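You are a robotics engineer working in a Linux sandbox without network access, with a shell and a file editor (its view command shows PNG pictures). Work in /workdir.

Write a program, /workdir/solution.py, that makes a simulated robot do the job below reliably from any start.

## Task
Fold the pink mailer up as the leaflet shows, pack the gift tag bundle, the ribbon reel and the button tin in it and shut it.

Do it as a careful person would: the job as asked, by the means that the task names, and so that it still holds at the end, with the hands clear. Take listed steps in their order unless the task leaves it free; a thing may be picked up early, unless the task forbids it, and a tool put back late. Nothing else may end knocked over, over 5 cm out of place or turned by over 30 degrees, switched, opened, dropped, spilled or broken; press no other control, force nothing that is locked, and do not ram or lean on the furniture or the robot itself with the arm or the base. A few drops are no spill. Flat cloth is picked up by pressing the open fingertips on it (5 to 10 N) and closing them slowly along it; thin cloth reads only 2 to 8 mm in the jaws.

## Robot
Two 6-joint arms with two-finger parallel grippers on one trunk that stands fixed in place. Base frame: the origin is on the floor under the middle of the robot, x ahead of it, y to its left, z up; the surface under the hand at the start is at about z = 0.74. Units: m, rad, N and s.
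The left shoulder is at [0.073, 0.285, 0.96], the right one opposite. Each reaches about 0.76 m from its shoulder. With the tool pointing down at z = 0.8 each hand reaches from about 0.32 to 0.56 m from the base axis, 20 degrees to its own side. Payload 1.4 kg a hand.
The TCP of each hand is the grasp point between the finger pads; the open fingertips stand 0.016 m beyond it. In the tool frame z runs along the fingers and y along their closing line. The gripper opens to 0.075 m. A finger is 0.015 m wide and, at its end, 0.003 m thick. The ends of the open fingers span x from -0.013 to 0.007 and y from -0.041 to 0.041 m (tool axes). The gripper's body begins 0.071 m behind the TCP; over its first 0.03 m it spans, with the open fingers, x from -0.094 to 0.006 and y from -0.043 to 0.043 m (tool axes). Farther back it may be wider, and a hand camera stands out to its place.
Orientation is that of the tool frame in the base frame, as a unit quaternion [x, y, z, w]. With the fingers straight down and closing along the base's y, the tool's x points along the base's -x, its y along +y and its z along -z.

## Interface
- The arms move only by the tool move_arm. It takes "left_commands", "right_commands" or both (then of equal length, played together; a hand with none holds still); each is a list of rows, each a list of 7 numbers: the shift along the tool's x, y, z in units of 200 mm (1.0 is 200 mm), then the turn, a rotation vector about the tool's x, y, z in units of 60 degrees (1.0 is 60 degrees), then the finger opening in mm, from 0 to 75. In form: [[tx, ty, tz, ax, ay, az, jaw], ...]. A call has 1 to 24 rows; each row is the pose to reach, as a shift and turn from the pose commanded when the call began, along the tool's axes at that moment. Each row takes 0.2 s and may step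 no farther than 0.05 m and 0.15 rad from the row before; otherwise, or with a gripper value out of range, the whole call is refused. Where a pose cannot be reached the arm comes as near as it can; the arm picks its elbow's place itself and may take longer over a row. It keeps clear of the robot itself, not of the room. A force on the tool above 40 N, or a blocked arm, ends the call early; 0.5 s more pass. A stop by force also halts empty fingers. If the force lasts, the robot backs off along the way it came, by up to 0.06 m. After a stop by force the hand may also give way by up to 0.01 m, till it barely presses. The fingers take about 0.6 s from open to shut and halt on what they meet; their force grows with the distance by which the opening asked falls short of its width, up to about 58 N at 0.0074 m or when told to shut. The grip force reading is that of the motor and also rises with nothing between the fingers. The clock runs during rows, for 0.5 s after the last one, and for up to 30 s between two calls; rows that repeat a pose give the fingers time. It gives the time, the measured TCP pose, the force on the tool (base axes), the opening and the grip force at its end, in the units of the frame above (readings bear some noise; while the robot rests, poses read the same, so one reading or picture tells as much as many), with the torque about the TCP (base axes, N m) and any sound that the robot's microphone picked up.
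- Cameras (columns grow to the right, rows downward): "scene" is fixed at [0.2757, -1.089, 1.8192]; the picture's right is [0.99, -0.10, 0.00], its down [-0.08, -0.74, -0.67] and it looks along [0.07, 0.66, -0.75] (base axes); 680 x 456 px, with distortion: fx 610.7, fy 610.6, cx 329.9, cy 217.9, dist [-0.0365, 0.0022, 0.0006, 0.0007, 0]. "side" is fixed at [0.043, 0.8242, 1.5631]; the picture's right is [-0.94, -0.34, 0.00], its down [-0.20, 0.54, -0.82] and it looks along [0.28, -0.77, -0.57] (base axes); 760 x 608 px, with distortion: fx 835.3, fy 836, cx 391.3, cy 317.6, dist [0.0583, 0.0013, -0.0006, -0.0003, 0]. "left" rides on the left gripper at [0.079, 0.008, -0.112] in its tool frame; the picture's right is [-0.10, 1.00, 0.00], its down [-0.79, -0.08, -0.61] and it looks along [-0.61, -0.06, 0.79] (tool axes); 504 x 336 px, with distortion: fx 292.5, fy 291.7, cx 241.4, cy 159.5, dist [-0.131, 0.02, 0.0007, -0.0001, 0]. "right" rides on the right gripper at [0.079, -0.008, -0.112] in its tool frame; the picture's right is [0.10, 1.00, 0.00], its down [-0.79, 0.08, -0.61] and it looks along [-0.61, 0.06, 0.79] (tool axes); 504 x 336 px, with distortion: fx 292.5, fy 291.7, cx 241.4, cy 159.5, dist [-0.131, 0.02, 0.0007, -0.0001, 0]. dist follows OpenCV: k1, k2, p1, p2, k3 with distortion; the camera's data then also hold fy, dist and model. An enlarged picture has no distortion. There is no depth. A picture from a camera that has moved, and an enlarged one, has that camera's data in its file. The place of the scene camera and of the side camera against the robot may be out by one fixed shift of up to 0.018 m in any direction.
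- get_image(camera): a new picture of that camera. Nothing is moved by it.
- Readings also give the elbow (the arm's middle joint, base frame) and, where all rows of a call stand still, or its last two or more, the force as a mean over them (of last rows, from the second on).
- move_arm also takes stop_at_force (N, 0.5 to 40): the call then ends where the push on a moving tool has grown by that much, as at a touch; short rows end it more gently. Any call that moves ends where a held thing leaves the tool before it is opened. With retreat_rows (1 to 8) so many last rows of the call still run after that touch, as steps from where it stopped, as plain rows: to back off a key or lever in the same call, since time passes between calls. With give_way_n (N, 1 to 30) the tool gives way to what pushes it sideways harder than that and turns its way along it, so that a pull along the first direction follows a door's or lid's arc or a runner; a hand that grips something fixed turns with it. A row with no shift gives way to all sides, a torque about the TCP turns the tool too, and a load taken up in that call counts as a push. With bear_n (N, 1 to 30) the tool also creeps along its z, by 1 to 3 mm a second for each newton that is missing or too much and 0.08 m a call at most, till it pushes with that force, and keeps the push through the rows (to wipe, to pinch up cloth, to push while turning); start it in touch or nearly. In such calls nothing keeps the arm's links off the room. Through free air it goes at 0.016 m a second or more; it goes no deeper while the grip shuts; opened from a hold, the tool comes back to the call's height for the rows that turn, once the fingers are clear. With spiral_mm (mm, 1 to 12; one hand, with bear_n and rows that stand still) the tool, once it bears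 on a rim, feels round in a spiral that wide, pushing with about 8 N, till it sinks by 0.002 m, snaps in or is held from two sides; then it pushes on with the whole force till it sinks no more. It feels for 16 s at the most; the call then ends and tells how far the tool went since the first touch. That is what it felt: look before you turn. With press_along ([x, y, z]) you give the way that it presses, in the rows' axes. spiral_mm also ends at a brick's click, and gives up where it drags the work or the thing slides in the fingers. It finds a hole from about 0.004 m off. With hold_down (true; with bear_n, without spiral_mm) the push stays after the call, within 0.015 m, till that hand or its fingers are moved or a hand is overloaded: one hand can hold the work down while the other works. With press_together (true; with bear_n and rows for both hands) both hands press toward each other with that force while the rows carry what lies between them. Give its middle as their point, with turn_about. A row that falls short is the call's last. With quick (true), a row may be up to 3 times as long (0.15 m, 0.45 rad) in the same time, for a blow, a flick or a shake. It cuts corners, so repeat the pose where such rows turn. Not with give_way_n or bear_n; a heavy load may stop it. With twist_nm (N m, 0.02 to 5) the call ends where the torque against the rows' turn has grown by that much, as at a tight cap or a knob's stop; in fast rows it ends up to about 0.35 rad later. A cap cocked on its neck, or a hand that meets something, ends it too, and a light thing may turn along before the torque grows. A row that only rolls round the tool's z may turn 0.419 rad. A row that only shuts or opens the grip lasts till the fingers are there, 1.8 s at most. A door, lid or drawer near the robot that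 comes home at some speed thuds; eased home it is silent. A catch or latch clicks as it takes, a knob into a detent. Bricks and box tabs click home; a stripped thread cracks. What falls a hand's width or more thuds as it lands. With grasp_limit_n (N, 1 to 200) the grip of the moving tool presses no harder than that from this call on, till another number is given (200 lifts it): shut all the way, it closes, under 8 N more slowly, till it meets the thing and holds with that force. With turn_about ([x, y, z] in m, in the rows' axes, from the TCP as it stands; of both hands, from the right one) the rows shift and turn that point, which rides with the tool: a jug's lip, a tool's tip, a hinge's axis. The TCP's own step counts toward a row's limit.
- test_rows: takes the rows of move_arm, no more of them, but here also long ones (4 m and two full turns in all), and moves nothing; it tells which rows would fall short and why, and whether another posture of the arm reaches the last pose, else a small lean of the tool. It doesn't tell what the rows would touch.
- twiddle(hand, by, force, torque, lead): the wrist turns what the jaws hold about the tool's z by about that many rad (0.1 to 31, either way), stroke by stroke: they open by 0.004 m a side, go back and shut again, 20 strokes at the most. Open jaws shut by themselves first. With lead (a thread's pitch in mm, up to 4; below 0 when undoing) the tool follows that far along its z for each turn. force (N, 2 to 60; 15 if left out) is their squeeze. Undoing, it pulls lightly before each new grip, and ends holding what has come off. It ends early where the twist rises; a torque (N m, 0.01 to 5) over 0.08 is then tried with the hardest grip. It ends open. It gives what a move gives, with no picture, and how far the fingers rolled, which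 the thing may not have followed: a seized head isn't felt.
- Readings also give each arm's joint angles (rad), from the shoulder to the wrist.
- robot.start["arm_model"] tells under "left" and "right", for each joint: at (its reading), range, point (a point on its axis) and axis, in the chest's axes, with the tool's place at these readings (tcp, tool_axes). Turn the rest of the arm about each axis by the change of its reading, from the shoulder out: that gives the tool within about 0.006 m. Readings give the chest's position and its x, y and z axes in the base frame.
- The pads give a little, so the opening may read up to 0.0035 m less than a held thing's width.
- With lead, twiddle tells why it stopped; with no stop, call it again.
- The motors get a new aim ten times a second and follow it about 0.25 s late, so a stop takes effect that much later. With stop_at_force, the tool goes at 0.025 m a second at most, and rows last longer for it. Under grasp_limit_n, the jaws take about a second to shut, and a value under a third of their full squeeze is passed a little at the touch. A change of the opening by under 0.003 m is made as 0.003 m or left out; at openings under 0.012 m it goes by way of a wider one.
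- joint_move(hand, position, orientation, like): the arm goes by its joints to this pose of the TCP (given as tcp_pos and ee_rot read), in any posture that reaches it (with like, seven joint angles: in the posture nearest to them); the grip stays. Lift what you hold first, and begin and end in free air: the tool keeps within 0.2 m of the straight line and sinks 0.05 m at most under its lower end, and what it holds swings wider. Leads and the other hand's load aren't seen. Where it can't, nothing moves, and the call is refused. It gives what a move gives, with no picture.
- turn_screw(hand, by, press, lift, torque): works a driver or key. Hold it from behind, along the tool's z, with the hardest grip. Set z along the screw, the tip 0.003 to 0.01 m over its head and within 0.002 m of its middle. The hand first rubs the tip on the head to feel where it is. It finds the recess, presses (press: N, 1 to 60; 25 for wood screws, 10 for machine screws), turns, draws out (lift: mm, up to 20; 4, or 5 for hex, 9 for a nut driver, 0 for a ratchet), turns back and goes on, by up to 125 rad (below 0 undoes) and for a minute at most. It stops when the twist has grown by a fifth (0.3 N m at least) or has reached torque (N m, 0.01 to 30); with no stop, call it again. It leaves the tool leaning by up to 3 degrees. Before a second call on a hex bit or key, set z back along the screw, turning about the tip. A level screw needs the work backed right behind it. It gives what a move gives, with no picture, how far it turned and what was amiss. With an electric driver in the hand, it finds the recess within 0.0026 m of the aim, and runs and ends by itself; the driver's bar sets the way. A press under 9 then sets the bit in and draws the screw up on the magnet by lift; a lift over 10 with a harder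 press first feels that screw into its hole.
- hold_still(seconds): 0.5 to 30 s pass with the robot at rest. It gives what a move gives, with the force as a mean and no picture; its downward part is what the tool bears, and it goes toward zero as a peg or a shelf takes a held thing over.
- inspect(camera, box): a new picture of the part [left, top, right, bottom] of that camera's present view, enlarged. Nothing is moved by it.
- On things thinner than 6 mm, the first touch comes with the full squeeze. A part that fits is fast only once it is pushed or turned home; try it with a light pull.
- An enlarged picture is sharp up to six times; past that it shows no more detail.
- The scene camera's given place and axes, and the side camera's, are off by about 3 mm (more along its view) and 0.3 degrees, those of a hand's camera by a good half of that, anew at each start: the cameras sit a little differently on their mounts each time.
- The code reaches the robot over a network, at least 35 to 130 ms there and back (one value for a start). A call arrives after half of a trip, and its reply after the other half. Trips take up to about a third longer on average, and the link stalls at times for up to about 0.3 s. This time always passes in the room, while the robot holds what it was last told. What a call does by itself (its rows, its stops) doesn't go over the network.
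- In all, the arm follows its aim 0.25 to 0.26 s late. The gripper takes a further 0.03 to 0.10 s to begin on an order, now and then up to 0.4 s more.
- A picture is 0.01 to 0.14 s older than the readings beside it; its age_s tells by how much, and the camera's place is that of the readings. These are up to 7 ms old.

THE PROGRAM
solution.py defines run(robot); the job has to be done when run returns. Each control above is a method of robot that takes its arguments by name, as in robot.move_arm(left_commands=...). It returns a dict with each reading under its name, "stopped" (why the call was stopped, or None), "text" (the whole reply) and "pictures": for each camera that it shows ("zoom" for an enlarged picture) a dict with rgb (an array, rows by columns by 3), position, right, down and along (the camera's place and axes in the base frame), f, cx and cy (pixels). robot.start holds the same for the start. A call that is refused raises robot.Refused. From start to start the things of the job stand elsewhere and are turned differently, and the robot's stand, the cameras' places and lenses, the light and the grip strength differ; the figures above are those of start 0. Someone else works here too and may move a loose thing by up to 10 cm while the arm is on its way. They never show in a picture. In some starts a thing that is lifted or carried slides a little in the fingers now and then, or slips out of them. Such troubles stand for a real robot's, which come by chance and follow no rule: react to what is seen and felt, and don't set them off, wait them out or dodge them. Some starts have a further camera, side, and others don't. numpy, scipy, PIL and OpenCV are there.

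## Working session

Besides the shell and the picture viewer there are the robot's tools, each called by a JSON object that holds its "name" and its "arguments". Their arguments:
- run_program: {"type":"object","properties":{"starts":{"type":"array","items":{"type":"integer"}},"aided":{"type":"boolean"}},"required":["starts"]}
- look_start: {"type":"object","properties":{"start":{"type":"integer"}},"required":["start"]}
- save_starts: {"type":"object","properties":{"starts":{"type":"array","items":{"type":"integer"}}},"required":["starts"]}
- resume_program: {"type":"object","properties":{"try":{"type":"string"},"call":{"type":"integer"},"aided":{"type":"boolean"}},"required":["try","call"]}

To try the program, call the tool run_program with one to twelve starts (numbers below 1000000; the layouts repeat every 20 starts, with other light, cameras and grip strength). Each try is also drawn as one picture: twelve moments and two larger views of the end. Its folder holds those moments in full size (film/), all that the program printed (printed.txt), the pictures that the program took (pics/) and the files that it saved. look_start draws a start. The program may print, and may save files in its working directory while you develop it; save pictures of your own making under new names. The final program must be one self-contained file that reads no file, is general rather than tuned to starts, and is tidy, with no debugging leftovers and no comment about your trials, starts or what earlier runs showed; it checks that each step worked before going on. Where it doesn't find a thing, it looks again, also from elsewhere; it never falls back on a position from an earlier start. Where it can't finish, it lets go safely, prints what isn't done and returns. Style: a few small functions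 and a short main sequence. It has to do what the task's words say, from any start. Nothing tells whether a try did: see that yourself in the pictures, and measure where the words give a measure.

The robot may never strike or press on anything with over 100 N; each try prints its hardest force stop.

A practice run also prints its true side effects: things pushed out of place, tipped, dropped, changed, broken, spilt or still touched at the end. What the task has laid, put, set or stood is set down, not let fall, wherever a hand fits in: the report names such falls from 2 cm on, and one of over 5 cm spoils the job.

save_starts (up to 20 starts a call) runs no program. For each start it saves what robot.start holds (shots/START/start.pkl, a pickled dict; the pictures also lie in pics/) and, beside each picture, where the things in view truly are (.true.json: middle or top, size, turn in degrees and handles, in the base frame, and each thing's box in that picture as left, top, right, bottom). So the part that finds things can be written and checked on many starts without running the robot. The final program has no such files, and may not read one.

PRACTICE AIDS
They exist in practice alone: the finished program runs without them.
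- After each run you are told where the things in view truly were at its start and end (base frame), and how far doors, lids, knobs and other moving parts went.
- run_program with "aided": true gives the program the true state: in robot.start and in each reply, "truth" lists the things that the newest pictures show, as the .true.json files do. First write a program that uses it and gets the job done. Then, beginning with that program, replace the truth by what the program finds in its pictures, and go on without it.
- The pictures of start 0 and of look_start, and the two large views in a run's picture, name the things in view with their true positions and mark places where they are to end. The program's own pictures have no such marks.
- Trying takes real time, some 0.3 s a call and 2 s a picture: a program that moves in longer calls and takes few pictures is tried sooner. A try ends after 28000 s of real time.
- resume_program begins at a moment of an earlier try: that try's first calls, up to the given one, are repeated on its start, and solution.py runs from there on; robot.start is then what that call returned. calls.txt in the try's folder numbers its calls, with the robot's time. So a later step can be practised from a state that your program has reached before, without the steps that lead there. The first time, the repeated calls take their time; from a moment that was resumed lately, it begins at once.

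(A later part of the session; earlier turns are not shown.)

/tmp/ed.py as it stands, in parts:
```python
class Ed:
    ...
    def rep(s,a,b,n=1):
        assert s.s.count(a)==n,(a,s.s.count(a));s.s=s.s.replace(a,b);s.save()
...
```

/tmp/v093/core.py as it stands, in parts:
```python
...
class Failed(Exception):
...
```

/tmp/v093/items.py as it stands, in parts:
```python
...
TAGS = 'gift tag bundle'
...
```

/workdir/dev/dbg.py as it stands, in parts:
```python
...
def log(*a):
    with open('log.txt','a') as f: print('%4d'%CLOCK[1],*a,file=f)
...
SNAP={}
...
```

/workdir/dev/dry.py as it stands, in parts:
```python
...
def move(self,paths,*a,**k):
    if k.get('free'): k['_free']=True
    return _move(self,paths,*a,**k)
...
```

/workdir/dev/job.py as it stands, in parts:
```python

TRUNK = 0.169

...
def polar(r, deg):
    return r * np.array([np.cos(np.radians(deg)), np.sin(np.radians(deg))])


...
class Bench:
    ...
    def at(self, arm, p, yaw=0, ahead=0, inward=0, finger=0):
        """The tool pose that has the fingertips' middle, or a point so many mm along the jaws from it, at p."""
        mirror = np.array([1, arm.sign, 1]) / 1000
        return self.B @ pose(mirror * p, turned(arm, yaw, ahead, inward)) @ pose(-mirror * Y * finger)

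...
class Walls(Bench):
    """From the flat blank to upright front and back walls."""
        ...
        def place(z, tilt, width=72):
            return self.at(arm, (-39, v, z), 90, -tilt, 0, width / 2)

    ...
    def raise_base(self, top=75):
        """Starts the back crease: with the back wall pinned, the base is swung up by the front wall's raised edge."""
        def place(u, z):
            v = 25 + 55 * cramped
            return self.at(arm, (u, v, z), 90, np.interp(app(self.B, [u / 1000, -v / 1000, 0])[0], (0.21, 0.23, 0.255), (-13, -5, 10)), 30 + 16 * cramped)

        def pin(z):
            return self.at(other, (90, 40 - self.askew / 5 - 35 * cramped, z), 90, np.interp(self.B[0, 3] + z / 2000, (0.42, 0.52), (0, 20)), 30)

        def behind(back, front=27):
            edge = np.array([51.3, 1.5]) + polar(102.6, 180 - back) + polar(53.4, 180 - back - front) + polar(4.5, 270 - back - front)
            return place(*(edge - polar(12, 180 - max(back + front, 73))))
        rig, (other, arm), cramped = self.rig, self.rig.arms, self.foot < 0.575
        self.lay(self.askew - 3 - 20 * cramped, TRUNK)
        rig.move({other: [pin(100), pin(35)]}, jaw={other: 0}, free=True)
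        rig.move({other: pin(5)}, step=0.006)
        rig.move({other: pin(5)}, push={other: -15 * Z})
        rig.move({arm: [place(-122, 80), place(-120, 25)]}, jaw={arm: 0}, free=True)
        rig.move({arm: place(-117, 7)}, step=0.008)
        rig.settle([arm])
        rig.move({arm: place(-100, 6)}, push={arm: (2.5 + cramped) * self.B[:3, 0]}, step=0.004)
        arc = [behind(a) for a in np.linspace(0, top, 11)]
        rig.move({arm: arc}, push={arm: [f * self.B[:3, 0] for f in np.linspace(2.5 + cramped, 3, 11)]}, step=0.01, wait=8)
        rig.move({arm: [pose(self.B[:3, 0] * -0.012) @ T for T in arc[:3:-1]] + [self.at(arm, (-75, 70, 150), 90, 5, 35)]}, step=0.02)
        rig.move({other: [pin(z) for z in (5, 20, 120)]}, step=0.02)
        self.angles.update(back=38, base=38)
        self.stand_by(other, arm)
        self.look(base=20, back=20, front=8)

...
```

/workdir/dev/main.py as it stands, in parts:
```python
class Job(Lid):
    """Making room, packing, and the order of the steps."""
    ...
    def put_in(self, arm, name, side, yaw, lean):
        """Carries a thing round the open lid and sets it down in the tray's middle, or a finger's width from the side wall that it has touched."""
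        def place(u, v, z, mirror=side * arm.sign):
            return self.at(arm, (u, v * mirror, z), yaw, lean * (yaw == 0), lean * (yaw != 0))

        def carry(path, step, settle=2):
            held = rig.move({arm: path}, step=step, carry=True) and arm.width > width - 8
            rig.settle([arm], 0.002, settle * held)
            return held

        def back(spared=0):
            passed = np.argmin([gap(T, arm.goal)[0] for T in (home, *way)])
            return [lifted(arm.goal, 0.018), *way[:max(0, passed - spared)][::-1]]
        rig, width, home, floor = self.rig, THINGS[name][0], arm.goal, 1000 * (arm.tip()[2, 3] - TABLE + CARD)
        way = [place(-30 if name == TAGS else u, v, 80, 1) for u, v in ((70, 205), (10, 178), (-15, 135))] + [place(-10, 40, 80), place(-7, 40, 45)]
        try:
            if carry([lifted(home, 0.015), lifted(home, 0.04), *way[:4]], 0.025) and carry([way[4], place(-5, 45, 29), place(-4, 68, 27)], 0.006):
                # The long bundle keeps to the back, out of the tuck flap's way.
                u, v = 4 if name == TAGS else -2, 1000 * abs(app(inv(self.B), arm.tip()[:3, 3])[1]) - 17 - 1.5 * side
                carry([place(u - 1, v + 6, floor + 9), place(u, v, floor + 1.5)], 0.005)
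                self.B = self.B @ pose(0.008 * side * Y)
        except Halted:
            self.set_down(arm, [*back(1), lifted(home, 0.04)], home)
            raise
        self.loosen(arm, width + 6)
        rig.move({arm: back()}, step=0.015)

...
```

```bash
cd /workdir/dev; grep -l "NO SIDE" ../runs/102*/log.txt | wc -l; cat > e1.py <<'E'
from ed import Ed
j=Ed('job.py')
j.rep("v = 25 + 55 * cramped","v = 25 + 45 * cramped")
j.rep("30 + 16 * cramped","30 + 14 * cramped")
j.rep("rig.move({arm: place(-100, 6)}, push","rig.move({arm: place(-100 + DEEP[0] * cramped, 6)}, push")
j.rep("return place(*(edge - polar(12, 180 - max(back + front, 73))))","return place(*(edge - polar(12, 180 - max(back + front, 73)) + polar(DEEP[0] * cramped * max(0, 1 - back / 30), -20)))")
m=Ed('main.py')
m.rep("""            return self.at(arm, (u, v * mirror, z), yaw,""","""            return self.at(arm, (u, v * mirror, z), yaw,""")
m.rep("""        way = [place(-30 if name == TAGS else u, v, 80, 1) for u, v in ((70, 205), (10, 178), (-15, 135))] + [place(-10, 40, 80), place(-7, 40, 45)]
""","""        # The long bundle keeps to the back, out of the tuck flap's way.
        u = 8 if name == TAGS else -2
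        way = [place(-30 if name == TAGS else a, v, 80, 1) for a, v in ((70, 205), (10, 178), (-15, 135))] + [place(u - 8, 40, 80), place(u - 5, 40, 45)]
""")
m.rep("""carry([way[4], place(-5, 45, 29), place(-4, 68, 27)], 0.006):
                # The long bundle keeps to the back, out of the tuck flap's way.
                u, v = 4 if name == TAGS else -2, 1000""","""carry([way[4], place(u - 3, 45, 29), place(u - 2, 68, 27)], 0.006):
                v = 1000""")
E
cat ed.py; python3 e1.py; grep -n "def put_in" -A28 main.py | tail -18
cat > x9.py <<'E'
TRACE|={'raise_base'};SNAP['raise_base']=('front','base')
DEEP=[0]
_ji=Job.__init__
def ji(self,robot):
    DEEP[0]=6*(int(robot.start['pictures']['scene']['rgb'].sum())%2);log('DEEP',DEEP);_ji(self,robot)
Job.__init__=ji
def ff(self): raise Failed('enough')
Walls.fold_front=ff
E
sed -i 's/^TRUNK = 0.169/TRUNK = 0.169\nDEEP = [0]/' job.py; ./mk.sh x9.py; python3 dry.py 0.555 | grep -E "put_in|raise|FAIL|rows"; python3 dry.py 0.7 | grep -E "put_in|raise|FAIL|rows"
```

```text
8
class Ed:
    def __init__(s,f): s.p='/workdir/dev/'+f;s.s=open(s.p).read()
    def rep(s,a,b,n=1):
        assert s.s.count(a)==n,(a,s.s.count(a));s.s=s.s.replace(a,b);s.save()
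    def span(s,a,b,new):
        i=s.s.index(a);j=s.s.index(b,i) if b else len(s.s);s.s=s.s[:i]+new+s.s[j:];s.save()
    def save(s): open(s.p,'w').write(s.s)
160-            passed = np.argmin([gap(T, arm.goal)[0] for T in (home, *way)])
161-            return [lifted(arm.goal, 0.018), *way[:max(0, passed - spared)][::-1]]
162-        rig, width, home, floor = self.rig, THINGS[name][0], arm.goal, 1000 * (arm.tip()[2, 3] - TABLE + CARD)
163-        # The long bundle keeps to the back, out of the tuck flap's way.
164-        u = 8 if name == TAGS else -2
165-        way = [place(-30 if name == TAGS else a, v, 80, 1) for a, v in ((70, 205), (10, 178), (-15, 135))] + [place(u - 8, 40, 80), place(u - 5, 40, 45)]
166-        try:
167-            if carry([lifted(home, 0.015), lifted(home, 0.04), *way[:4]], 0.025) and carry([way[4], place(u - 3, 45, 29), place(u - 2, 68, 27)], 0.006):
168-                v = 1000 * abs(app(inv(self.B), arm.tip()[:3, 3])[1]) - 17 - 1.5 * side
169-                carry([place(u - 1, v + 6, floor + 9), place(u, v, floor + 1.5)], 0.005)
170-                self.B = self.B @ pose(0.008 * side * Y)
171-        except Halted:
172-            self.set_down(arm, [*back(1), lifted(home, 0.04)], home)
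173-            raise
174-        self.loosen(arm, width + 6)
175-        rig.move({arm: back()}, step=0.015)
176-
177-    def in_tray(self):
raise_base                 boxleaf=-1()
raise_base/stand_by        boxleaf=-1()
put_in                     boxrail=9(Rrail:wingL [-2. 49.  9.]) boxfinger=-2(Lfinger:lid [8. 0. 8.])
rows 3093.0 -> 618.6 s
raise_base                 arms=11(rail/finger) boxleaf=10()
raise_base/stand_by        boxleaf=10()
put_in                     boxrail=9(Rrail:wingL [-2. 49.  9.]) boxj5=9(Rj5:flap [ -2. -53.   9.]) boxfinger=-2(Lfinger:lid [ 8. -0.  8.])
rows 2861.0 -> 572.2 s
```

{"name": "run_program", "arguments": {"starts": [458,478,498,518,538,558,578,598], "aided": true}}

```text
start 458: the program ran to its end; ended at 262 s after 308 calls; force stops 0; side effects: none; picture: runs/103_start458/film.png
truly, at the start (base frame, m): pink mailer middle [0.274, 0.033, 0.741], turned -74.0 degrees; gift tag bundle middle [0.354, 0.294, 0.748], turned 140.0 degrees; pink mailer inside top [0.278, 0.034, 0.743], turned -74.0 degrees; ribbon reel middle [0.241, -0.234, 0.748], turned 152.0 degrees; button tin middle [0.258, -0.353, 0.748], turned 28.0 degrees; pink mailer back wall middle [0.349, 0.055, 0.741], turned to -0.0 degrees (shut 90.0, open 0.0); pink mailer left back ear middle [0.316, 0.163, 0.741], turned to 0.0 degrees (shut 90.0, open 0.0); pink mailer left outer wall middle [0.241, 0.149, 0.741], turned to -0.0 degrees (shut 90.0, open 0.0); pink mailer lid middle [0.423, 0.077, 0.741], turned to -0.0 degrees (shut 90.0, open 0.0); pink mailer left lid wing middle [0.395, 0.174, 0.741], turned to 0.0 degrees (shut 90.0, open 0.0); pink mailer left wall top middle [0.232, 0.177, 0.741], turned to -0.0 degrees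 (shut 90.0, open 0.0); pink mailer front wall middle [0.2, 0.012, 0.741], turned to 0.0 degrees (shut 90.0, open 0.0); pink mailer left inner wall middle [0.224, 0.205, 0.741], turned to -0.0 degrees (shut 90.0, open 0.0); pink mailer right back ear middle [0.379, -0.053, 0.741], turned to 0.0 degrees (shut 90.0, open 0.0); pink mailer left front ear middle [0.169, 0.12, 0.741], turned to -0.0 degrees (shut 90.0, open 0.0); pink mailer right inner wall middle [0.325, -0.138, 0.741], turned to 0.0 degrees (shut 90.0, open 0.0)
truly, at the end (base frame, m): pink mailer middle [0.302, -0.001, 0.774], turned -61.0 degrees; gift tag bundle middle [0.364, 0.328, 0.748], turned 139.0 degrees; pink mailer inside top [0.306, 0.001, 0.773], turned -61.0 degrees; ribbon reel middle [0.359, -0.333, 0.748], turned 149.0 degrees; button tin middle [0.258, -0.353, 0.748], turned 28.0 degrees; pink mailer right front ear middle [0.308, -0.126, 0.827], turned to 0.2 degrees (shut 90.0, open 0.0); pink mailer right inner wall middle [0.389, -0.158, 0.775], turned to -0.0 degrees (shut 90.0, open 0.0); pink mailer left wall top middle [0.23, 0.13, 0.775], turned to 0.5 degrees (shut 90.0, open 0.0); pink mailer left inner wall middle [0.217, 0.156, 0.775], turned to -0.0 degrees (shut 90.0, open 0.0); pink mailer right wall top middle [0.375, -0.132, 0.775], turned to 0.6 degrees (shut 90.0, open 0.0); pink mailer left outer wall middle [0.245, 0.104, 0.774], turned to 0.2 degrees (shut 90.0, open 0.0); pink mailer left front ear middle [0.201, 0.071, 0.827], turned to 0.0 degrees (shut 90.0, open 0.0); pink mailer right outer wall middle [0.36, -0.106, 0.774], turned to 0.2 degrees (shut 90.0, open 0.0); pink mailer left back ear middle [0.306, 0.129, 0.742], turned to 0.1 degrees (shut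 90.0, open 0.0); pink mailer left lid wing middle [0.38, 0.157, 0.742], turned to 0.1 degrees (shut 90.0, open 0.0); pink mailer right back ear middle [0.413, -0.068, 0.742], turned to 0.1 degrees (shut 90.0, open 0.0)
truly, parts that move: pink mailer back wall turns from 90 (shut) to 0 (open) degrees: -0 at the start, -0 to 80.4 on the way, 38.4 at the end; pink mailer left back ear turns from 90 (shut) to 0 (open) degrees: 0 at the start, 0 to 0.2 on the way, 0.1 at the end; pink mailer left outer wall turns from 90 (shut) to 0 (open) degrees: -0 at the start, -0 to 0.2 on the way, 0.2 at the end; pink mailer lid turns from 90 (shut) to 0 (open) degrees: -0 at the start, -0 to 0.6 on the way, 0.6 at the end; pink mailer left lid wing turns from 90 (shut) to 0 (open) degrees: 0 at the start, 0 to 0.1 on the way, 0.1 at the end; pink mailer left wall top turns from 90 (shut) to 0 (open) degrees: -0 at the start, -0 to 0.5 on the way, 0.5 at the end; pink mailer front wall turns from 90 (shut) to 0 (open) degrees: 0 at the start, 0 to 22 on the way, 15.4 at the end; pink mailer left inner wall turns from 90 (shut) to 0 (open) degrees: -0 at the start, -0 to -0 on the way, -0 at the end
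FAILED enough @ fold_walls/ff

start 478: the program ran to its end; ended at 340 s after 332 calls; force stops 1, the hardest at 40 N; side effects: none; picture: runs/103_start478/film.png
truly, at the start (base frame, m): pink mailer middle [0.274, 0.033, 0.741], turned -74.0 degrees; gift tag bundle middle [0.354, 0.294, 0.748], turned 140.0 degrees; pink mailer inside top [0.278, 0.035, 0.743], turned -74.0 degrees; ribbon reel middle [0.241, -0.234, 0.748], turned 152.0 degrees; button tin middle [0.258, -0.353, 0.748], turned 28.0 degrees; pink mailer right inner wall middle [0.325, -0.138, 0.741], turned to 0.0 degrees (shut 90.0, open 0.0); pink mailer right wall top middle [0.316, -0.11, 0.741], turned to -0.0 degrees (shut 90.0, open 0.0); pink mailer right outer wall middle [0.308, -0.082, 0.741], turned to -0.0 degrees (shut 90.0, open 0.0); pink mailer left outer wall middle [0.241, 0.149, 0.741], turned to -0.0 degrees (shut 90.0, open 0.0); pink mailer right front ear middle [0.232, -0.096, 0.741], turned to -0.0 degrees (shut 90.0, open 0.0); pink mailer left wall top middle [0.232, 0.177, 0.741], turned to -0.0 degrees (shut 90.0, open 0.0); pink mailer left front ear middle [0.169, 0.12, 0.741], turned to -0.0 degrees (shut 90.0, open 0.0); pink mailer left back ear middle [0.316, 0.163, 0.741], turned to 0.0 degrees (shut 90.0, open 0.0); pink mailer front wall middle [0.2, 0.012, 0.741], turned to 0.0 degrees (shut 90.0, open 0.0); pink mailer right back ear middle [0.379, -0.053, 0.741], turned to 0.0 degrees (shut 90.0, open 0.0); pink mailer back wall middle [0.349, 0.055, 0.741], turned to -0.0 degrees (shut 90.0, open 0.0)
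truly, at the end (base frame, m): pink mailer middle [0.302, 0.002, 0.775], turned -62.0 degrees; gift tag bundle middle [0.364, 0.327, 0.748], turned 139.0 degrees; pink mailer inside top [0.306, 0.004, 0.773], turned -62.0 degrees; ribbon reel middle [0.365, -0.33, 0.748], turned 153.0 degrees; button tin middle [0.258, -0.353, 0.748], turned 28.0 degrees; pink mailer right front ear middle [0.306, -0.123, 0.827], turned to 0.4 degrees (shut 90.0, open 0.0); pink mailer right inner wall middle [0.386, -0.156, 0.775], turned to -0.0 degrees (shut 90.0, open 0.0); pink mailer left wall top middle [0.232, 0.134, 0.775], turned to 0.6 degrees (shut 90.0, open 0.0); pink mailer left inner wall middle [0.219, 0.16, 0.776], turned to 0.0 degrees (shut 90.0, open 0.0); pink mailer right wall top middle [0.373, -0.131, 0.775], turned to 0.5 degrees (shut 90.0, open 0.0); pink mailer left outer wall middle [0.246, 0.108, 0.775], turned to 0.4 degrees (shut 90.0, open 0.0); pink mailer left front ear middle [0.201, 0.075, 0.827], turned to 0.2 degrees (shut 90.0, open 0.0); pink mailer right outer wall middle [0.358, -0.104, 0.775], turned to 0.4 degrees (shut 90.0, open 0.0); pink mailer left back ear middle [0.307, 0.131, 0.742], turned to 0.2 degrees (shut 90.0, open 0.0); pink mailer left lid wing middle [0.382, 0.158, 0.742], turned to 0.2 degrees (shut 90.0, open 0.0); pink mailer right back ear middle [0.412, -0.067, 0.742], turned to 0.2 degrees (shut 90.0, open 0.0)
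truly, parts that move: pink mailer right inner wall turns from 90 (shut) to 0 (open) degrees: 0 at the start, 0 to 0 on the way, -0 at the end; pink mailer right wall top turns from 90 (shut) to 0 (open) degrees: -0 at the start, -0 to 0.7 on the way, 0.5 at the end; pink mailer right outer wall turns from 90 (shut) to 0 (open) degrees: -0 at the start, -0 to 0.8 on the way, 0.4 at the end; pink mailer left outer wall turns from 90 (shut) to 0 (open) degrees: -0 at the start, -0 to 0.4 on the way, 0.4 at the end; pink mailer right front ear turns from 90 (shut) to 0 (open) degrees: -0 at the start, -0 to 0.4 on the way, 0.4 at the end; pink mailer left wall top turns from 90 (shut) to 0 (open) degrees: -0 at the start, -0 to 0.8 on the way, 0.6 at the end; pink mailer left front ear turns from 90 (shut) to 0 (open) degrees: -0 at the start, -0 to 0.3 on the way, 0.2 at the end; pink mailer left back ear turns from 90 (shut) to 0 (open) degrees: 0 at the start, 0 to 0.2 on the way, 0.2 at the end
FAILED enough @ fold_walls/ff

start 498: the program ran to its end; ended at 199 s after 188 calls; force stops 0; side effects: none; picture: runs/103_start498/film.png
truly, at the start (base frame, m): pink mailer middle [0.274, 0.033, 0.741], turned -74.0 degrees; gift tag bundle middle [0.354, 0.294, 0.748], turned 140.0 degrees; pink mailer inside top [0.278, 0.034, 0.743], turned -74.0 degrees; ribbon reel middle [0.241, -0.234, 0.748], turned 152.0 degrees; button tin middle [0.258, -0.353, 0.748], turned 28.0 degrees; pink mailer right inner wall middle [0.325, -0.138, 0.741], turned to 0.0 degrees (shut 90.0, open 0.0); pink mailer right wall top middle [0.316, -0.11, 0.741], turned to -0.0 degrees (shut 90.0, open 0.0); pink mailer right outer wall middle [0.308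, -0.082, 0.741], turned to -0.0 degrees (shut 90.0, open 0.0); pink mailer right back ear middle [0.379, -0.053, 0.741], turned to 0.0 degrees (shut 90.0, open 0.0); pink mailer left outer wall middle [0.241, 0.149, 0.741], turned to -0.0 degrees (shut 90.0, open 0.0); pink mailer right front ear middle [0.232, -0.096, 0.741], turned to -0.0 degrees (shut 90.0, open 0.0); pink mailer front wall middle [0.2, 0.012, 0.741], turned to 0.0 degrees (shut 90.0, open 0.0); pink mailer back wall middle [0.349, 0.055, 0.741], turned to -0.0 degrees (shut 90.0, open 0.0); pink mailer left front ear middle [0.169, 0.12, 0.741], turned to -0.0 degrees (shut 90.0, open 0.0); pink mailer left wall top middle [0.232, 0.177, 0.741], turned to -0.0 degrees (shut 90.0, open 0.0); pink mailer left back ear middle [0.316, 0.163, 0.741], turned to 0.0 degrees (shut 90.0, open 0.0)
truly, at the end (base frame, m): pink mailer middle [0.301, 0.001, 0.774], turned -62.0 degrees; gift tag bundle middle [0.365, 0.329, 0.748], turned 139.0 degrees; pink mailer inside top [0.304, 0.003, 0.773], turned -62.0 degrees; ribbon reel middle [0.368, -0.328, 0.748], turned 153.0 degrees; button tin middle [0.258, -0.353, 0.748], turned 28.0 degrees; pink mailer right front ear middle [0.306, -0.124, 0.827], turned to 0.3 degrees (shut 90.0, open 0.0); pink mailer right inner wall middle [0.386, -0.156, 0.775], turned to -0.0 degrees (shut 90.0, open 0.0); pink mailer left wall top middle [0.23, 0.133, 0.774], turned to 0.6 degrees (shut 90.0, open 0.0); pink mailer left inner wall middle [0.216, 0.159, 0.775], turned to -0.0 degrees (shut 90.0, open 0.0); pink mailer right wall top middle [0.372, -0.131, 0.774], turned to 0.9 degrees (shut 90.0, open 0.0); pink mailer left outer wall middle [0.244, 0.107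, 0.774], turned to 0.1 degrees (shut 90.0, open 0.0); pink mailer left front ear middle [0.199, 0.074, 0.827], turned to 0.2 degrees (shut 90.0, open 0.0); pink mailer left back ear middle [0.305, 0.131, 0.742], turned to 0.2 degrees (shut 90.0, open 0.0); pink mailer right outer wall middle [0.358, -0.104, 0.774], turned to 0.1 degrees (shut 90.0, open 0.0); pink mailer left lid wing middle [0.379, 0.158, 0.742], turned to 0.2 degrees (shut 90.0, open 0.0); pink mailer right back ear middle [0.411, -0.067, 0.742], turned to 0.1 degrees (shut 90.0, open 0.0)
truly, parts that move: pink mailer right inner wall turns from 90 (shut) to 0 (open) degrees: 0 at the start, 0 to 0 on the way, -0 at the end; pink mailer right wall top turns from 90 (shut) to 0 (open) degrees: -0 at the start, -0 to 1.1 on the way, 0.9 at the end; pink mailer right outer wall turns from 90 (shut) to 0 (open) degrees: -0 at the start, -0 to 0.4 on the way, 0.1 at the end; pink mailer right back ear turns from 90 (shut) to 0 (open) degrees: 0 at the start, 0 to 0.1 on the way, 0.1 at the end; pink mailer left outer wall turns from 90 (shut) to 0 (open) degrees: -0 at the start, -0 to 0.1 on the way, 0.1 at the end; pink mailer right front ear turns from 90 (shut) to 0 (open) degrees: -0 at the start, -0 to 0.3 on the way, 0.3 at the end; pink mailer front wall turns from 90 (shut) to 0 (open) degrees: 0 at the start, 0 to 24.4 on the way, 15.9 at the end; pink mailer back wall turns from 90 (shut) to 0 (open) degrees: -0 at the start, -0 to 80.1 on the way, 38.2 at the end
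FAILED enough @ fold_walls/ff

start 518: the program ran to its end; ended at 211 s after 208 calls; force stops 0; side effects: none; picture: runs/103_start518/film.png
truly, at the start (base frame, m): pink mailer middle [0.274, 0.033, 0.741], turned -74.0 degrees; gift tag bundle middle [0.354, 0.294, 0.748], turned 140.0 degrees; pink mailer inside top [0.278, 0.034, 0.743], turned -74.0 degrees; ribbon reel middle [0.241, -0.234, 0.748], turned 152.0 degrees; button tin middle [0.258, -0.353, 0.748], turned 28.0 degrees; pink mailer right inner wall middle [0.325, -0.138, 0.741], turned to 0.0 degrees (shut 90.0, open 0.0); pink mailer right wall top middle [0.316, -0.11, 0.741], turned to -0.0 degrees (shut 90.0, open 0.0); pink mailer right outer wall middle [0.308, -0.082, 0.741], turned to -0.0 degrees (shut 90.0, open 0.0); pink mailer right front ear middle [0.232, -0.096, 0.741], turned to -0.0 degrees (shut 90.0, open 0.0); pink mailer right back ear middle [0.379, -0.053, 0.741], turned to 0.0 degrees (shut 90.0, open 0.0); pink mailer left outer wall middle [0.241, 0.149, 0.741], turned to -0.0 degrees (shut 90.0, open 0.0); pink mailer left back ear middle [0.316, 0.163, 0.741], turned to 0.0 degrees (shut 90.0, open 0.0); pink mailer back wall middle [0.349, 0.055, 0.741], turned to -0.0 degrees (shut 90.0, open 0.0); pink mailer left wall top middle [0.232, 0.177, 0.741], turned to -0.0 degrees (shut 90.0, open 0.0); pink mailer left front ear middle [0.169, 0.12, 0.741], turned to -0.0 degrees (shut 90.0, open 0.0); pink mailer front wall middle [0.2, 0.012, 0.741], turned to 0.0 degrees (shut 90.0, open 0.0)
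truly, at the end (base frame, m): pink mailer middle [0.308, 0.001, 0.774], turned -61.0 degrees; gift tag bundle middle [0.354, 0.294, 0.748], turned 140.0 degrees; pink mailer inside top [0.311, 0.003, 0.773], turned -61.0 degrees; ribbon reel middle [0.365, -0.333, 0.748], turned 152.0 degrees; button tin middle [0.258, -0.353, 0.748], turned 28.0 degrees; pink mailer right front ear middle [0.314, -0.123, 0.827], turned to 0.0 degrees (shut 90.0, open 0.0); pink mailer right inner wall middle [0.395, -0.155, 0.775], turned to -0.0 degrees (shut 90.0, open 0.0); pink mailer left wall top middle [0.236, 0.133, 0.774], turned to 0.6 degrees (shut 90.0, open 0.0); pink mailer left inner wall middle [0.222, 0.158, 0.775], turned to -0.0 degrees (shut 90.0, open 0.0); pink mailer left outer wall middle [0.25, 0.107, 0.774], turned to 0.3 degrees (shut 90.0, open 0.0); pink mailer right wall top middle [0.38, -0.13, 0.774], turned to 0.7 degrees (shut 90.0, open 0.0); pink mailer left front ear middle [0.206, 0.073, 0.827], turned to 0.0 degrees (shut 90.0, open 0.0); pink mailer left back ear middle [0.311, 0.131, 0.742], turned to 0.2 degrees (shut 90.0, open 0.0); pink mailer right outer wall middle [0.366, -0.104, 0.774], turned to 0.3 degrees (shut 90.0, open 0.0); pink mailer left lid wing middle [0.385, 0.159, 0.742], turned to 0.2 degrees (shut 90.0, open 0.0); pink mailer right back ear middle [0.419, -0.065, 0.742], turned to 0.1 degrees (shut 90.0, open 0.0)
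truly, parts that move: pink mailer right inner wall turns from 90 (shut) to 0 (open) degrees: 0 at the start, 0 to 0 on the way, -0 at the end; pink mailer right wall top turns from 90 (shut) to 0 (open) degrees: -0 at the start, -0 to 0.8 on the way, 0.7 at the end; pink mailer right outer wall turns from 90 (shut) to 0 (open) degrees: -0 at the start, -0.1 to 0.3 on the way, 0.3 at the end; pink mailer right front ear turns from 90 (shut) to 0 (open) degrees: -0 at the start, -0 to 0.1 on the way, 0 at the end; pink mailer right back ear turns from 90 (shut) to 0 (open) degrees: 0 at the start, 0 to 0.1 on the way, 0.1 at the end; pink mailer left outer wall turns from 90 (shut) to 0 (open) degrees: -0 at the start, -0 to 0.3 on the way, 0.3 at the end; pink mailer left back ear turns from 90 (shut) to 0 (open) degrees: 0 at the start, 0 to 0.2 on the way, 0.2 at the end; pink mailer back wall turns from 90 (shut) to 0 (open) degrees: -0 at the start, -0 to 79.6 on the way, 38.1 at the end
FAILED enough @ fold_walls/ff

start 538: the program ran to its end; ended at 224 s after 200 calls; force stops 0; side effects: none; picture: runs/103_start538/film.png
truly, at the start (base frame, m): pink mailer middle [0.274, 0.033, 0.741], turned -74.0 degrees; gift tag bundle middle [0.354, 0.294, 0.748], turned 140.0 degrees; pink mailer inside top [0.278, 0.035, 0.743], turned -74.0 degrees; ribbon reel middle [0.241, -0.234, 0.748], turned 152.0 degrees; button tin middle [0.258, -0.353, 0.748], turned 28.0 degrees; pink mailer back wall middle [0.349, 0.055, 0.741], turned to -0.0 degrees (shut 90.0, open 0.0); pink mailer left back ear middle [0.316, 0.163, 0.741], turned to 0.0 degrees (shut 90.0, open 0.0); pink mailer left outer wall middle [0.241, 0.149, 0.741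], turned to -0.0 degrees (shut 90.0, open 0.0); pink mailer lid middle [0.423, 0.077, 0.741], turned to -0.0 degrees (shut 90.0, open 0.0); pink mailer left lid wing middle [0.395, 0.174, 0.741], turned to 0.0 degrees (shut 90.0, open 0.0); pink mailer left wall top middle [0.232, 0.177, 0.741], turned to -0.0 degrees (shut 90.0, open 0.0); pink mailer front wall middle [0.2, 0.012, 0.741], turned to 0.0 degrees (shut 90.0, open 0.0); pink mailer left inner wall middle [0.224, 0.205, 0.741], turned to -0.0 degrees (shut 90.0, open 0.0); pink mailer left front ear middle [0.169, 0.12, 0.741], turned to -0.0 degrees (shut 90.0, open 0.0); pink mailer right back ear middle [0.379, -0.053, 0.741], turned to 0.0 degrees (shut 90.0, open 0.0); pink mailer tuck flap middle [0.492, 0.097, 0.741], turned to -0.0 degrees (shut 90.0, open 0.0)
truly, at the end (base frame, m): pink mailer middle [0.297, -0.001, 0.775], turned -65.0 degrees; gift tag bundle middle [0.365, 0.327, 0.748], turned 139.0 degrees; pink mailer inside top [0.301, 0.001, 0.773], turned -65.0 degrees; ribbon reel middle [0.371, -0.332, 0.748], turned 153.0 degrees; button tin middle [0.258, -0.353, 0.748], turned 28.0 degrees; pink mailer right front ear middle [0.296, -0.125, 0.828], turned to 0.1 degrees (shut 90.0, open 0.0); pink mailer right inner wall middle [0.374, -0.162, 0.775], turned to -0.0 degrees (shut 90.0, open 0.0); pink mailer left inner wall middle [0.221, 0.161, 0.775], turned to -0.0 degrees (shut 90.0, open 0.0); pink mailer left wall top middle [0.233, 0.135, 0.775], turned to 0.6 degrees (shut 90.0, open 0.0); pink mailer right wall top middle [0.361, -0.136, 0.775], turned to 0.6 degrees (shut 90.0, open 0.0); pink mailer left outer wall middle [0.246, 0.108, 0.775], turned to 0.3 degrees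 (shut 90.0, open 0.0); pink mailer left front ear middle [0.2, 0.078, 0.828], turned to -0.6 degrees (shut 90.0, open 0.0); pink mailer right outer wall middle [0.348, -0.109, 0.775], turned to 0.2 degrees (shut 90.0, open 0.0); pink mailer left back ear middle [0.308, 0.129, 0.742], turned to 0.2 degrees (shut 90.0, open 0.0); pink mailer left lid wing middle [0.384, 0.152, 0.742], turned to 0.2 degrees (shut 90.0, open 0.0); pink mailer right back ear middle [0.404, -0.074, 0.742], turned to 0.1 degrees (shut 90.0, open 0.0)
truly, parts that move: pink mailer back wall turns from 90 (shut) to 0 (open) degrees: -0 at the start, -0 to 81.3 on the way, 39 at the end; pink mailer left back ear turns from 90 (shut) to 0 (open) degrees: 0 at the start, 0 to 0.2 on the way, 0.2 at the end; pink mailer left outer wall turns from 90 (shut) to 0 (open) degrees: -0 at the start, -0 to 0.3 on the way, 0.3 at the end; pink mailer lid turns from 90 (shut) to 0 (open) degrees: -0 at the start, -0.1 to 0.6 on the way, 0.6 at the end; pink mailer left lid wing turns from 90 (shut) to 0 (open) degrees: 0 at the start, 0 to 0.2 on the way, 0.2 at the end; pink mailer left wall top turns from 90 (shut) to 0 (open) degrees: -0 at the start, -0 to 0.6 on the way, 0.6 at the end; pink mailer front wall turns from 90 (shut) to 0 (open) degrees: 0 at the start, 0 to 22.4 on the way, 15.7 at the end; pink mailer left inner wall turns from 90 (shut) to 0 (open) degrees: -0 at the start, -0 to -0 on the way, -0 at the end
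FAILED enough @ fold_walls/ff

start 558: the program ran to its end; ended at 252 s after 251 calls; force stops 0; side effects: none; picture: runs/103_start558/film.png
truly, at the start (base frame, m): pink mailer middle [0.274, 0.033, 0.741], turned -74.0 degrees; gift tag bundle middle [0.354, 0.294, 0.748], turned 140.0 degrees; pink mailer inside top [0.278, 0.034, 0.743], turned -74.0 degrees; ribbon reel middle [0.241, -0.234, 0.748], turned 152.0 degrees; button tin middle [0.258, -0.353, 0.748], turned 28.0 degrees; pink mailer right inner wall middle [0.325, -0.138, 0.741], turned to 0.0 degrees (shut 90.0, open 0.0); pink mailer back wall middle [0.349, 0.055, 0.741], turned to -0.0 degrees (shut 90.0, open 0.0); pink mailer front wall middle [0.2, 0.012, 0.741], turned to 0.0 degrees (shut 90.0, open 0.0); pink mailer right wall top middle [0.316, -0.11, 0.741], turned to -0.0 degrees (shut 90.0, open 0.0); pink mailer left outer wall middle [0.241, 0.149, 0.741], turned to -0.0 degrees (shut 90.0, open 0.0); pink mailer right outer wall middle [0.308, -0.082, 0.741], turned to -0.0 degrees (shut 90.0, open 0.0); pink mailer left back ear middle [0.316, 0.163, 0.741], turned to 0.0 degrees (shut 90.0, open 0.0); pink mailer left front ear middle [0.169, 0.12, 0.741], turned to -0.0 degrees (shut 90.0, open 0.0); pink mailer left wall top middle [0.232, 0.177, 0.741], turned to -0.0 degrees (shut 90.0, open 0.0); pink mailer right back ear middle [0.379, -0.053, 0.741], turned to 0.0 degrees (shut 90.0, open 0.0); pink mailer right front ear middle [0.232, -0.096, 0.741], turned to -0.0 degrees (shut 90.0, open 0.0)
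truly, at the end (base frame, m): pink mailer middle [0.304, 0.0, 0.775], turned -60.0 degrees; gift tag bundle middle [0.361, 0.325, 0.748], turned 140.0 degrees; pink mailer inside top [0.308, 0.002, 0.773], turned -60.0 degrees; ribbon reel middle [0.367, -0.334, 0.748], turned 151.0 degrees; button tin middle [0.258, -0.353, 0.748], turned 28.0 degrees; pink mailer right front ear middle [0.312, -0.125, 0.828], turned to 0.2 degrees (shut 90.0, open 0.0); pink mailer right inner wall middle [0.393, -0.155, 0.776], turned to -0.0 degrees (shut 90.0, open 0.0); pink mailer left wall top middle [0.231, 0.13, 0.776], turned to 0.6 degrees (shut 90.0, open 0.0); pink mailer left inner wall middle [0.217, 0.156, 0.776], turned to -0.0 degrees (shut 90.0, open 0.0); pink mailer right wall top middle [0.379, -0.13, 0.775], turned to 0.7 degrees (shut 90.0, open 0.0); pink mailer left outer wall middle [0.245, 0.104, 0.775], turned to 1.0 degrees (shut 90.0, open 0.0); pink mailer left front ear middle [0.201, 0.07, 0.827], turned to 0.2 degrees (shut 90.0, open 0.0); pink mailer right outer wall middle [0.364, -0.105, 0.775], turned to 0.9 degrees (shut 90.0, open 0.0); pink mailer left back ear middle [0.305, 0.129, 0.742], turned to 0.2 degrees (shut 90.0, open 0.0); pink mailer left lid wing middle [0.379, 0.158, 0.742], turned to 0.2 degrees (shut 90.0, open 0.0); pink mailer right back ear middle [0.416, -0.066, 0.742], turned to 0.2 degrees (shut 90.0, open 0.0)
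truly, parts that move: pink mailer right inner wall turns from 90 (shut) to 0 (open) degrees: 0 at the start, 0 to 0 on the way, -0 at the end; pink mailer back wall turns from 90 (shut) to 0 (open) degrees: -0 at the start, -0.1 to 81.3 on the way, 39 at the end; pink mailer front wall turns from 90 (shut) to 0 (open) degrees: 0 at the start, 0 to 18.9 on the way, 13.1 at the end; pink mailer right wall top turns from 90 (shut) to 0 (open) degrees: -0 at the start, -0 to 0.7 on the way, 0.7 at the end; pink mailer left outer wall turns from 90 (shut) to 0 (open) degrees: -0 at the start, -0 to 1.1 on the way, 1 at the end; pink mailer right outer wall turns from 90 (shut) to 0 (open) degrees: -0 at the start, -0.1 to 0.9 on the way, 0.9 at the end; pink mailer left back ear turns from 90 (shut) to 0 (open) degrees: 0 at the start, 0 to 0.2 on the way, 0.2 at the end; pink mailer left front ear turns from 90 (shut) to 0 (open) degrees: -0 at the start, -0 to 0.2 on the way, 0.2 at the end
FAILED enough @ fold_walls/ff

start 578: the program ran to its end; ended at 203 s after 190 calls; force stops 0; side effects: none; picture: runs/103_start578/film.png
truly, at the start (base frame, m): pink mailer middle [0.274, 0.033, 0.741], turned -74.0 degrees; gift tag bundle middle [0.354, 0.294, 0.748], turned 140.0 degrees; pink mailer inside top [0.278, 0.034, 0.743], turned -74.0 degrees; ribbon reel middle [0.241, -0.234, 0.748], turned 152.0 degrees; button tin middle [0.258, -0.353, 0.748], turned 28.0 degrees; pink mailer back wall middle [0.349, 0.055, 0.741], turned to -0.0 degrees (shut 90.0, open 0.0); pink mailer left back ear middle [0.316, 0.163, 0.741], turned to 0.0 degrees (shut 90.0, open 0.0); pink mailer lid middle [0.423, 0.077, 0.741], turned to -0.0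 degrees (shut 90.0, open 0.0); pink mailer right inner wall middle [0.325, -0.138, 0.741], turned to 0.0 degrees (shut 90.0, open 0.0); pink mailer right wall top middle [0.316, -0.11, 0.741], turned to -0.0 degrees (shut 90.0, open 0.0); pink mailer left outer wall middle [0.241, 0.149, 0.741], turned to -0.0 degrees (shut 90.0, open 0.0); pink mailer right outer wall middle [0.308, -0.082, 0.741], turned to -0.0 degrees (shut 90.0, open 0.0); pink mailer left lid wing middle [0.395, 0.174, 0.741], turned to 0.0 degrees (shut 90.0, open 0.0); pink mailer right front ear middle [0.232, -0.096, 0.741], turned to -0.0 degrees (shut 90.0, open 0.0); pink mailer right back ear middle [0.379, -0.053, 0.741], turned to 0.0 degrees (shut 90.0, open 0.0); pink mailer front wall middle [0.2, 0.012, 0.741], turned to 0.0 degrees (shut 90.0, open 0.0)
truly, at the end (base frame, m): pink mailer middle [0.304, 0.0, 0.774], turned -63.0 degrees; gift tag bundle middle [0.365, 0.329, 0.748], turned 140.0 degrees; pink mailer inside top [0.307, 0.002, 0.773], turned -63.0 degrees; ribbon reel middle [0.366, -0.332, 0.748], turned 151.0 degrees; button tin middle [0.258, -0.353, 0.748], turned 28.0 degrees; pink mailer right front ear middle [0.307, -0.124, 0.827], turned to 0.3 degrees (shut 90.0, open 0.0); pink mailer right inner wall middle [0.386, -0.159, 0.775], turned to -0.0 degrees (shut 90.0, open 0.0); pink mailer left wall top middle [0.235, 0.134, 0.774], turned to 0.6 degrees (shut 90.0, open 0.0); pink mailer left inner wall middle [0.222, 0.159, 0.775], turned to -0.0 degrees (shut 90.0, open 0.0); pink mailer right wall top middle [0.372, -0.133, 0.774], turned to 0.5 degrees (shut 90.0, open 0.0); pink mailer left outer wall middle [0.249, 0.107, 0.774], turned to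 0.1 degrees (shut 90.0, open 0.0); pink mailer left front ear middle [0.204, 0.075, 0.827], turned to 0.2 degrees (shut 90.0, open 0.0); pink mailer right outer wall middle [0.358, -0.107, 0.774], turned to 0.1 degrees (shut 90.0, open 0.0); pink mailer left back ear middle [0.31, 0.13, 0.742], turned to 0.2 degrees (shut 90.0, open 0.0); pink mailer left lid wing middle [0.385, 0.156, 0.742], turned to 0.2 degrees (shut 90.0, open 0.0); pink mailer right back ear middle [0.413, -0.07, 0.742], turned to 0.3 degrees (shut 90.0, open 0.0)
truly, parts that move: pink mailer back wall turns from 90 (shut) to 0 (open) degrees: -0 at the start, -0 to 80.1 on the way, 38.3 at the end; pink mailer left back ear turns from 90 (shut) to 0 (open) degrees: 0 at the start, 0 to 0.2 on the way, 0.2 at the end; pink mailer lid turns from 90 (shut) to 0 (open) degrees: -0 at the start, -0 to 0.7 on the way, 0.7 at the end; pink mailer right inner wall turns from 90 (shut) to 0 (open) degrees: 0 at the start, 0 to 0 on the way, -0 at the end; pink mailer right wall top turns from 90 (shut) to 0 (open) degrees: -0 at the start, -0 to 0.6 on the way, 0.5 at the end; pink mailer left outer wall turns from 90 (shut) to 0 (open) degrees: -0 at the start, -0 to 0.1 on the way, 0.1 at the end; pink mailer right outer wall turns from 90 (shut) to 0 (open) degrees: -0 at the start, -0 to 0.6 on the way, 0.1 at the end; pink mailer left lid wing turns from 90 (shut) to 0 (open) degrees: 0 at the start, 0 to 0.2 on the way, 0.2 at the end
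FAILED enough @ fold_walls/ff

start 598: the program ran to its end; ended at 272 s after 274 calls; force stops 0; side effects: none; picture: runs/103_start598/film.png
truly, at the start (base frame, m): pink mailer middle [0.274, 0.033, 0.741], turned -74.0 degrees; gift tag bundle middle [0.354, 0.294, 0.748], turned 140.0 degrees; pink mailer inside top [0.278, 0.035, 0.743], turned -74.0 degrees; ribbon reel middle [0.241, -0.234, 0.748], turned 152.0 degrees; button tin middle [0.258, -0.353, 0.748], turned 28.0 degrees; pink mailer back wall middle [0.349, 0.055, 0.741], turned to -0.0 degrees (shut 90.0, open 0.0); pink mailer left back ear middle [0.316, 0.163, 0.741], turned to 0.0 degrees (shut 90.0, open 0.0); pink mailer lid middle [0.423, 0.077, 0.741], turned to -0.0 degrees (shut 90.0, open 0.0); pink mailer left outer wall middle [0.241, 0.149, 0.741], turned to -0.0 degrees (shut 90.0, open 0.0); pink mailer left lid wing middle [0.395, 0.174, 0.741], turned to 0.0 degrees (shut 90.0, open 0.0); pink mailer left wall top middle [0.232, 0.177, 0.741], turned to -0.0 degrees (shut 90.0, open 0.0); pink mailer right back ear middle [0.379, -0.053, 0.741], turned to 0.0 degrees (shut 90.0, open 0.0); pink mailer front wall middle [0.2, 0.012, 0.741], turned to 0.0 degrees (shut 90.0, open 0.0); pink mailer right inner wall middle [0.325, -0.138, 0.741], turned to 0.0 degrees (shut 90.0, open 0.0); pink mailer right wall top middle [0.316, -0.11, 0.741], turned to -0.0 degrees (shut 90.0, open 0.0); pink mailer right outer wall middle [0.308, -0.082, 0.741], turned to -0.0 degrees (shut 90.0, open 0.0)
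truly, at the end (base frame, m): pink mailer middle [0.306, 0.001, 0.774], turned -63.0 degrees; gift tag bundle middle [0.354, 0.294, 0.748], turned 140.0 degrees; pink mailer inside top [0.31, 0.003, 0.773], turned -63.0 degrees; ribbon reel middle [0.368, -0.33, 0.748], turned 152.0 degrees; button tin middle [0.258, -0.353, 0.748], turned 28.0 degrees; pink mailer right front ear middle [0.309, -0.124, 0.828], turned to 0.3 degrees (shut 90.0, open 0.0); pink mailer right inner wall middle [0.389, -0.158, 0.775], turned to -0.0 degrees (shut 90.0, open 0.0); pink mailer left inner wall middle [0.225, 0.16, 0.775], turned to 0.1 degrees (shut 90.0, open 0.0); pink mailer left wall top middle [0.238, 0.134, 0.775], turned to 0.7 degrees (shut 90.0, open 0.0); pink mailer right wall top middle [0.375, -0.132, 0.775], turned to 0.6 degrees (shut 90.0, open 0.0); pink mailer left outer wall middle [0.251, 0.107, 0.775], turned to 0.5 degrees (shut 90.0, open 0.0); pink mailer left front ear middle [0.207, 0.076, 0.828], turned to 0.4 degrees (shut 90.0, open 0.0); pink mailer right outer wall middle [0.361, -0.106, 0.775], turned to 0.6 degrees (shut 90.0, open 0.0); pink mailer left back ear middle [0.312, 0.13, 0.742], turned to 0.4 degrees (shut 90.0, open 0.0); pink mailer left lid wing middle [0.387, 0.156, 0.742], turned to 0.2 degrees (shut 90.0, open 0.0); pink mailer right back ear middle [0.415, -0.069, 0.742], turned to 0.2 degrees (shut 90.0, open 0.0)
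truly, parts that move: pink mailer back wall turns from 90 (shut) to 0 (open) degrees: -0 at the start, -0 to 80.4 on the way, 38.5 at the end; pink mailer left back ear turns from 90 (shut) to 0 (open) degrees: 0 at the start, 0 to 0.4 on the way, 0.4 at the end; pink mailer lid turns from 90 (shut) to 0 (open) degrees: -0 at the start, -0 to 0.6 on the way, 0.6 at the end; pink mailer left outer wall turns from 90 (shut) to 0 (open) degrees: -0 at the start, -0.1 to 0.5 on the way, 0.5 at the end; pink mailer left lid wing turns from 90 (shut) to 0 (open) degrees: 0 at the start, 0 to 0.2 on the way, 0.2 at the end; pink mailer left wall top turns from 90 (shut) to 0 (open) degrees: -0 at the start, -0 to 0.8 on the way, 0.7 at the end; pink mailer right back ear turns from 90 (shut) to 0 (open) degrees: 0 at the start, 0 to 0.2 on the way, 0.2 at the end; pink mailer front wall turns from 90 (shut) to 0 (open) degrees: 0 at the start, 0 to 37.7 on the way, 16.9 at the end
FAILED enough @ fold_walls/ff
```

```bash
cd /workdir/runs; for d in 103_start*; do echo "== $d $(grep DEEP $d/log.txt | cut -c6-) flips: $(grep -E "look flip_front.*front=" $d/log.txt | sed -E 's/.*(front=[-0-9?\/]+).*/\1/' | tr '\n' ' ') STOP: $(grep STOP $d/log.txt | cut -c1-120)"; grep -E -A1 "raise_base:10(7[3-7])" $d/log.txt | grep -E "R \(-(9|10)|R \([0-9]|snap" | awk '/snap/{printf " -> %s %s |",$4,$5;next}{printf " %s %s %s %s %s %s %s", $4,$5,$6,$7,$8,$9,$10}' | cut -c1-420; echo; done
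```

```text
== 103_start458 DEEP [6] flips: front=13/13  STOP: 
 (-102 -71 5) e(-8 -1 -1) F(1 -> front=10 base=0 | (43 -72 147) e(14 -2 5) F(-9 -> front=21 base=81 | -> front=15 base=39 |

== 103_start478 DEEP [6] flips: front=0/0 front=0/0 front=2/2 front=9/9  STOP:  206 STOP flip_front/jaws stopped in row 1 (left hand): the force on the tool passed its limit at 40 N (the readings are
 (-102 -71 5) e(-8 -1 -1) F(-1 -> front=6 base=0 | (42 -72 148) e(13 -2 6) F(-9 -> front=17 base=81 | -> front=12 base=40 |

== 103_start498 DEEP [0] flips: front=13/14  STOP: 
 (-103 -70 6) e(-3 -0 -0) F(1 -> front=12 base=0 | (41 -72 147) e(12 -2 5) F(-9 -> front=22 base=80 | -> front=16 base=39 |

== 103_start518 DEEP [0] flips: front=13/14  STOP: 
 (-103 -71 5) e(-3 -1 -1) F(1 -> front=12 base=0 | (42 -72 147) e(13 -2 5) F(-10 -> front=23 base=80 | -> front=17 base=39 |

== 103_start538 DEEP [0] flips: front=12/13  STOP: 
 (-104 -71 7) e(-4 -1 1) F(0 -> front=13 base=0 | (43 -73 147) e(14 -3 5) F(-8 -> front=21 base=81 | -> front=16 base=40 |

== 103_start558 DEEP [6] flips: front=10/10  STOP: 
 (-102 -71 6) e(-8 -1 0) F(-1 -> front=7 base=0 | (42 -73 147) e(13 -3 5) F(-9 -> front=18 base=81 | -> front=13 base=40 |

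== 103_start578 DEEP [0] flips: front=14/15  STOP: 
 (-103 -71 6) e(-3 -1 0) F(-0 -> front=12 base=0 | (43 -73 148) e(14 -3 6) F(-8 -> front=24 base=80 | -> front=17 base=39 |

== 103_start598 DEEP [0] flips: front=7/7 front=13/14  STOP: 
 (-103 -71 6) e(-3 -1 0) F(0 -> front=13 base=0 | (43 -73 148) e(14 -3 6) F(-9 -> front=23 base=81 | -> front=17 base=39 |
```

```bash
cd /workdir/runs; grep -vE "thing |survey|align|snap|~raise" 103_start478/log.txt | cut -c1-260 | sed -n 3,40p
```

```text
  69 look drag/look (295.4 -0.9 1.3) moved(-9.2 2.7 5.1) err(-0.5 0.2 -0.5)
  94 CK ck1_94 fold the front and back walls t=126
  99 look drag/look (297.3 -0.3 1.3) err(-0.3 0.1 -0.0)
 118 look drag/look (314.1 -5.6 40.0) moved(-16.7 14.0 -11.4) err(-0.5 -1.3 -0.3)
 124 look flip_front/look (313.3 -5.8 40.0) err(-1.2 -1.0 -0.3)
 139 look flip_front/look (310.4 -8.4 39.6) err(-0.9 -0.7 0.3) front=0/0
 144 look drag/look (311.0 -7.8 39.6) err(-0.0 -0.7 0.3)
 154 look drag/look (323.9 -0.5 44.7) moved(-9.0 5.9 -0.3) err(-0.7 -1.2 0.4)
 160 look flip_front/look (323.1 -0.9 44.7) err(-1.5 -0.9 0.4)
 174 look flip_front/look (320.1 -4.1 44.2) moved(-4.4 -0.1 -0.5) err(-1.0 -0.3 -0.0) front=0/0
 180 look flip_front/look (319.8 -4.6 44.3) err(-1.5 -0.5 -0.0)
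 195 look flip_front/look (316.7 -7.2 43.8) moved(-4.0 0.3 -0.4) err(-0.6 -0.8 0.5) front=2/2
 201 look flip_front/look (316.1 -8.3 43.8) err(-1.8 -1.2 0.5)
 206 STOP flip_front/jaws stopped in row 1 (left hand): the force on the tool passed its limit at 40 N (the readings are from after the stop); the commanded pose is now the measured one
 221 look fold_walls/look (320.0 -3.9 44.6) moved(5.8 0.5 0.8) err(-0.9 -0.1 0.3) front=4/?
 227 look flip_front/look (319.6 -4.6 44.6) err(-1.7 -0.3 0.3)
 242 look flip_front/look (318.0 -5.2 44.2) err(-1.1 -0.3 -0.1) front=9/9
 249 look drag/look (318.5 -4.5 44.3) err(-0.2 -0.1 -0.0)
 269 look drag/look (309.6 -6.1 32.1) moved(-3.1 -6.7 8.7) err(-1.3 -0.2 -0.2)
 276 look drag/look (310.0 -5.7 32.1) err(-0.7 -0.1 -0.2)
 296 look drag/look (300.1 -1.7 27.8) moved(-8.7 1.3 2.2) err(-0.6 -0.1 0.5)
 330 look raise_base/look (300.7 -1.9 28.2) err(-0.7 -0.7 -0.1) base=40/40 front=12/? back=39/?
 332 FAILED enough @ fold_walls/ff t=337 real=550 feR=0 iR=-0 tL=1 iL=0 tR=0 oL=0 feL=0 oR=0 beL=0 wL=0 beR=0 base=40
```

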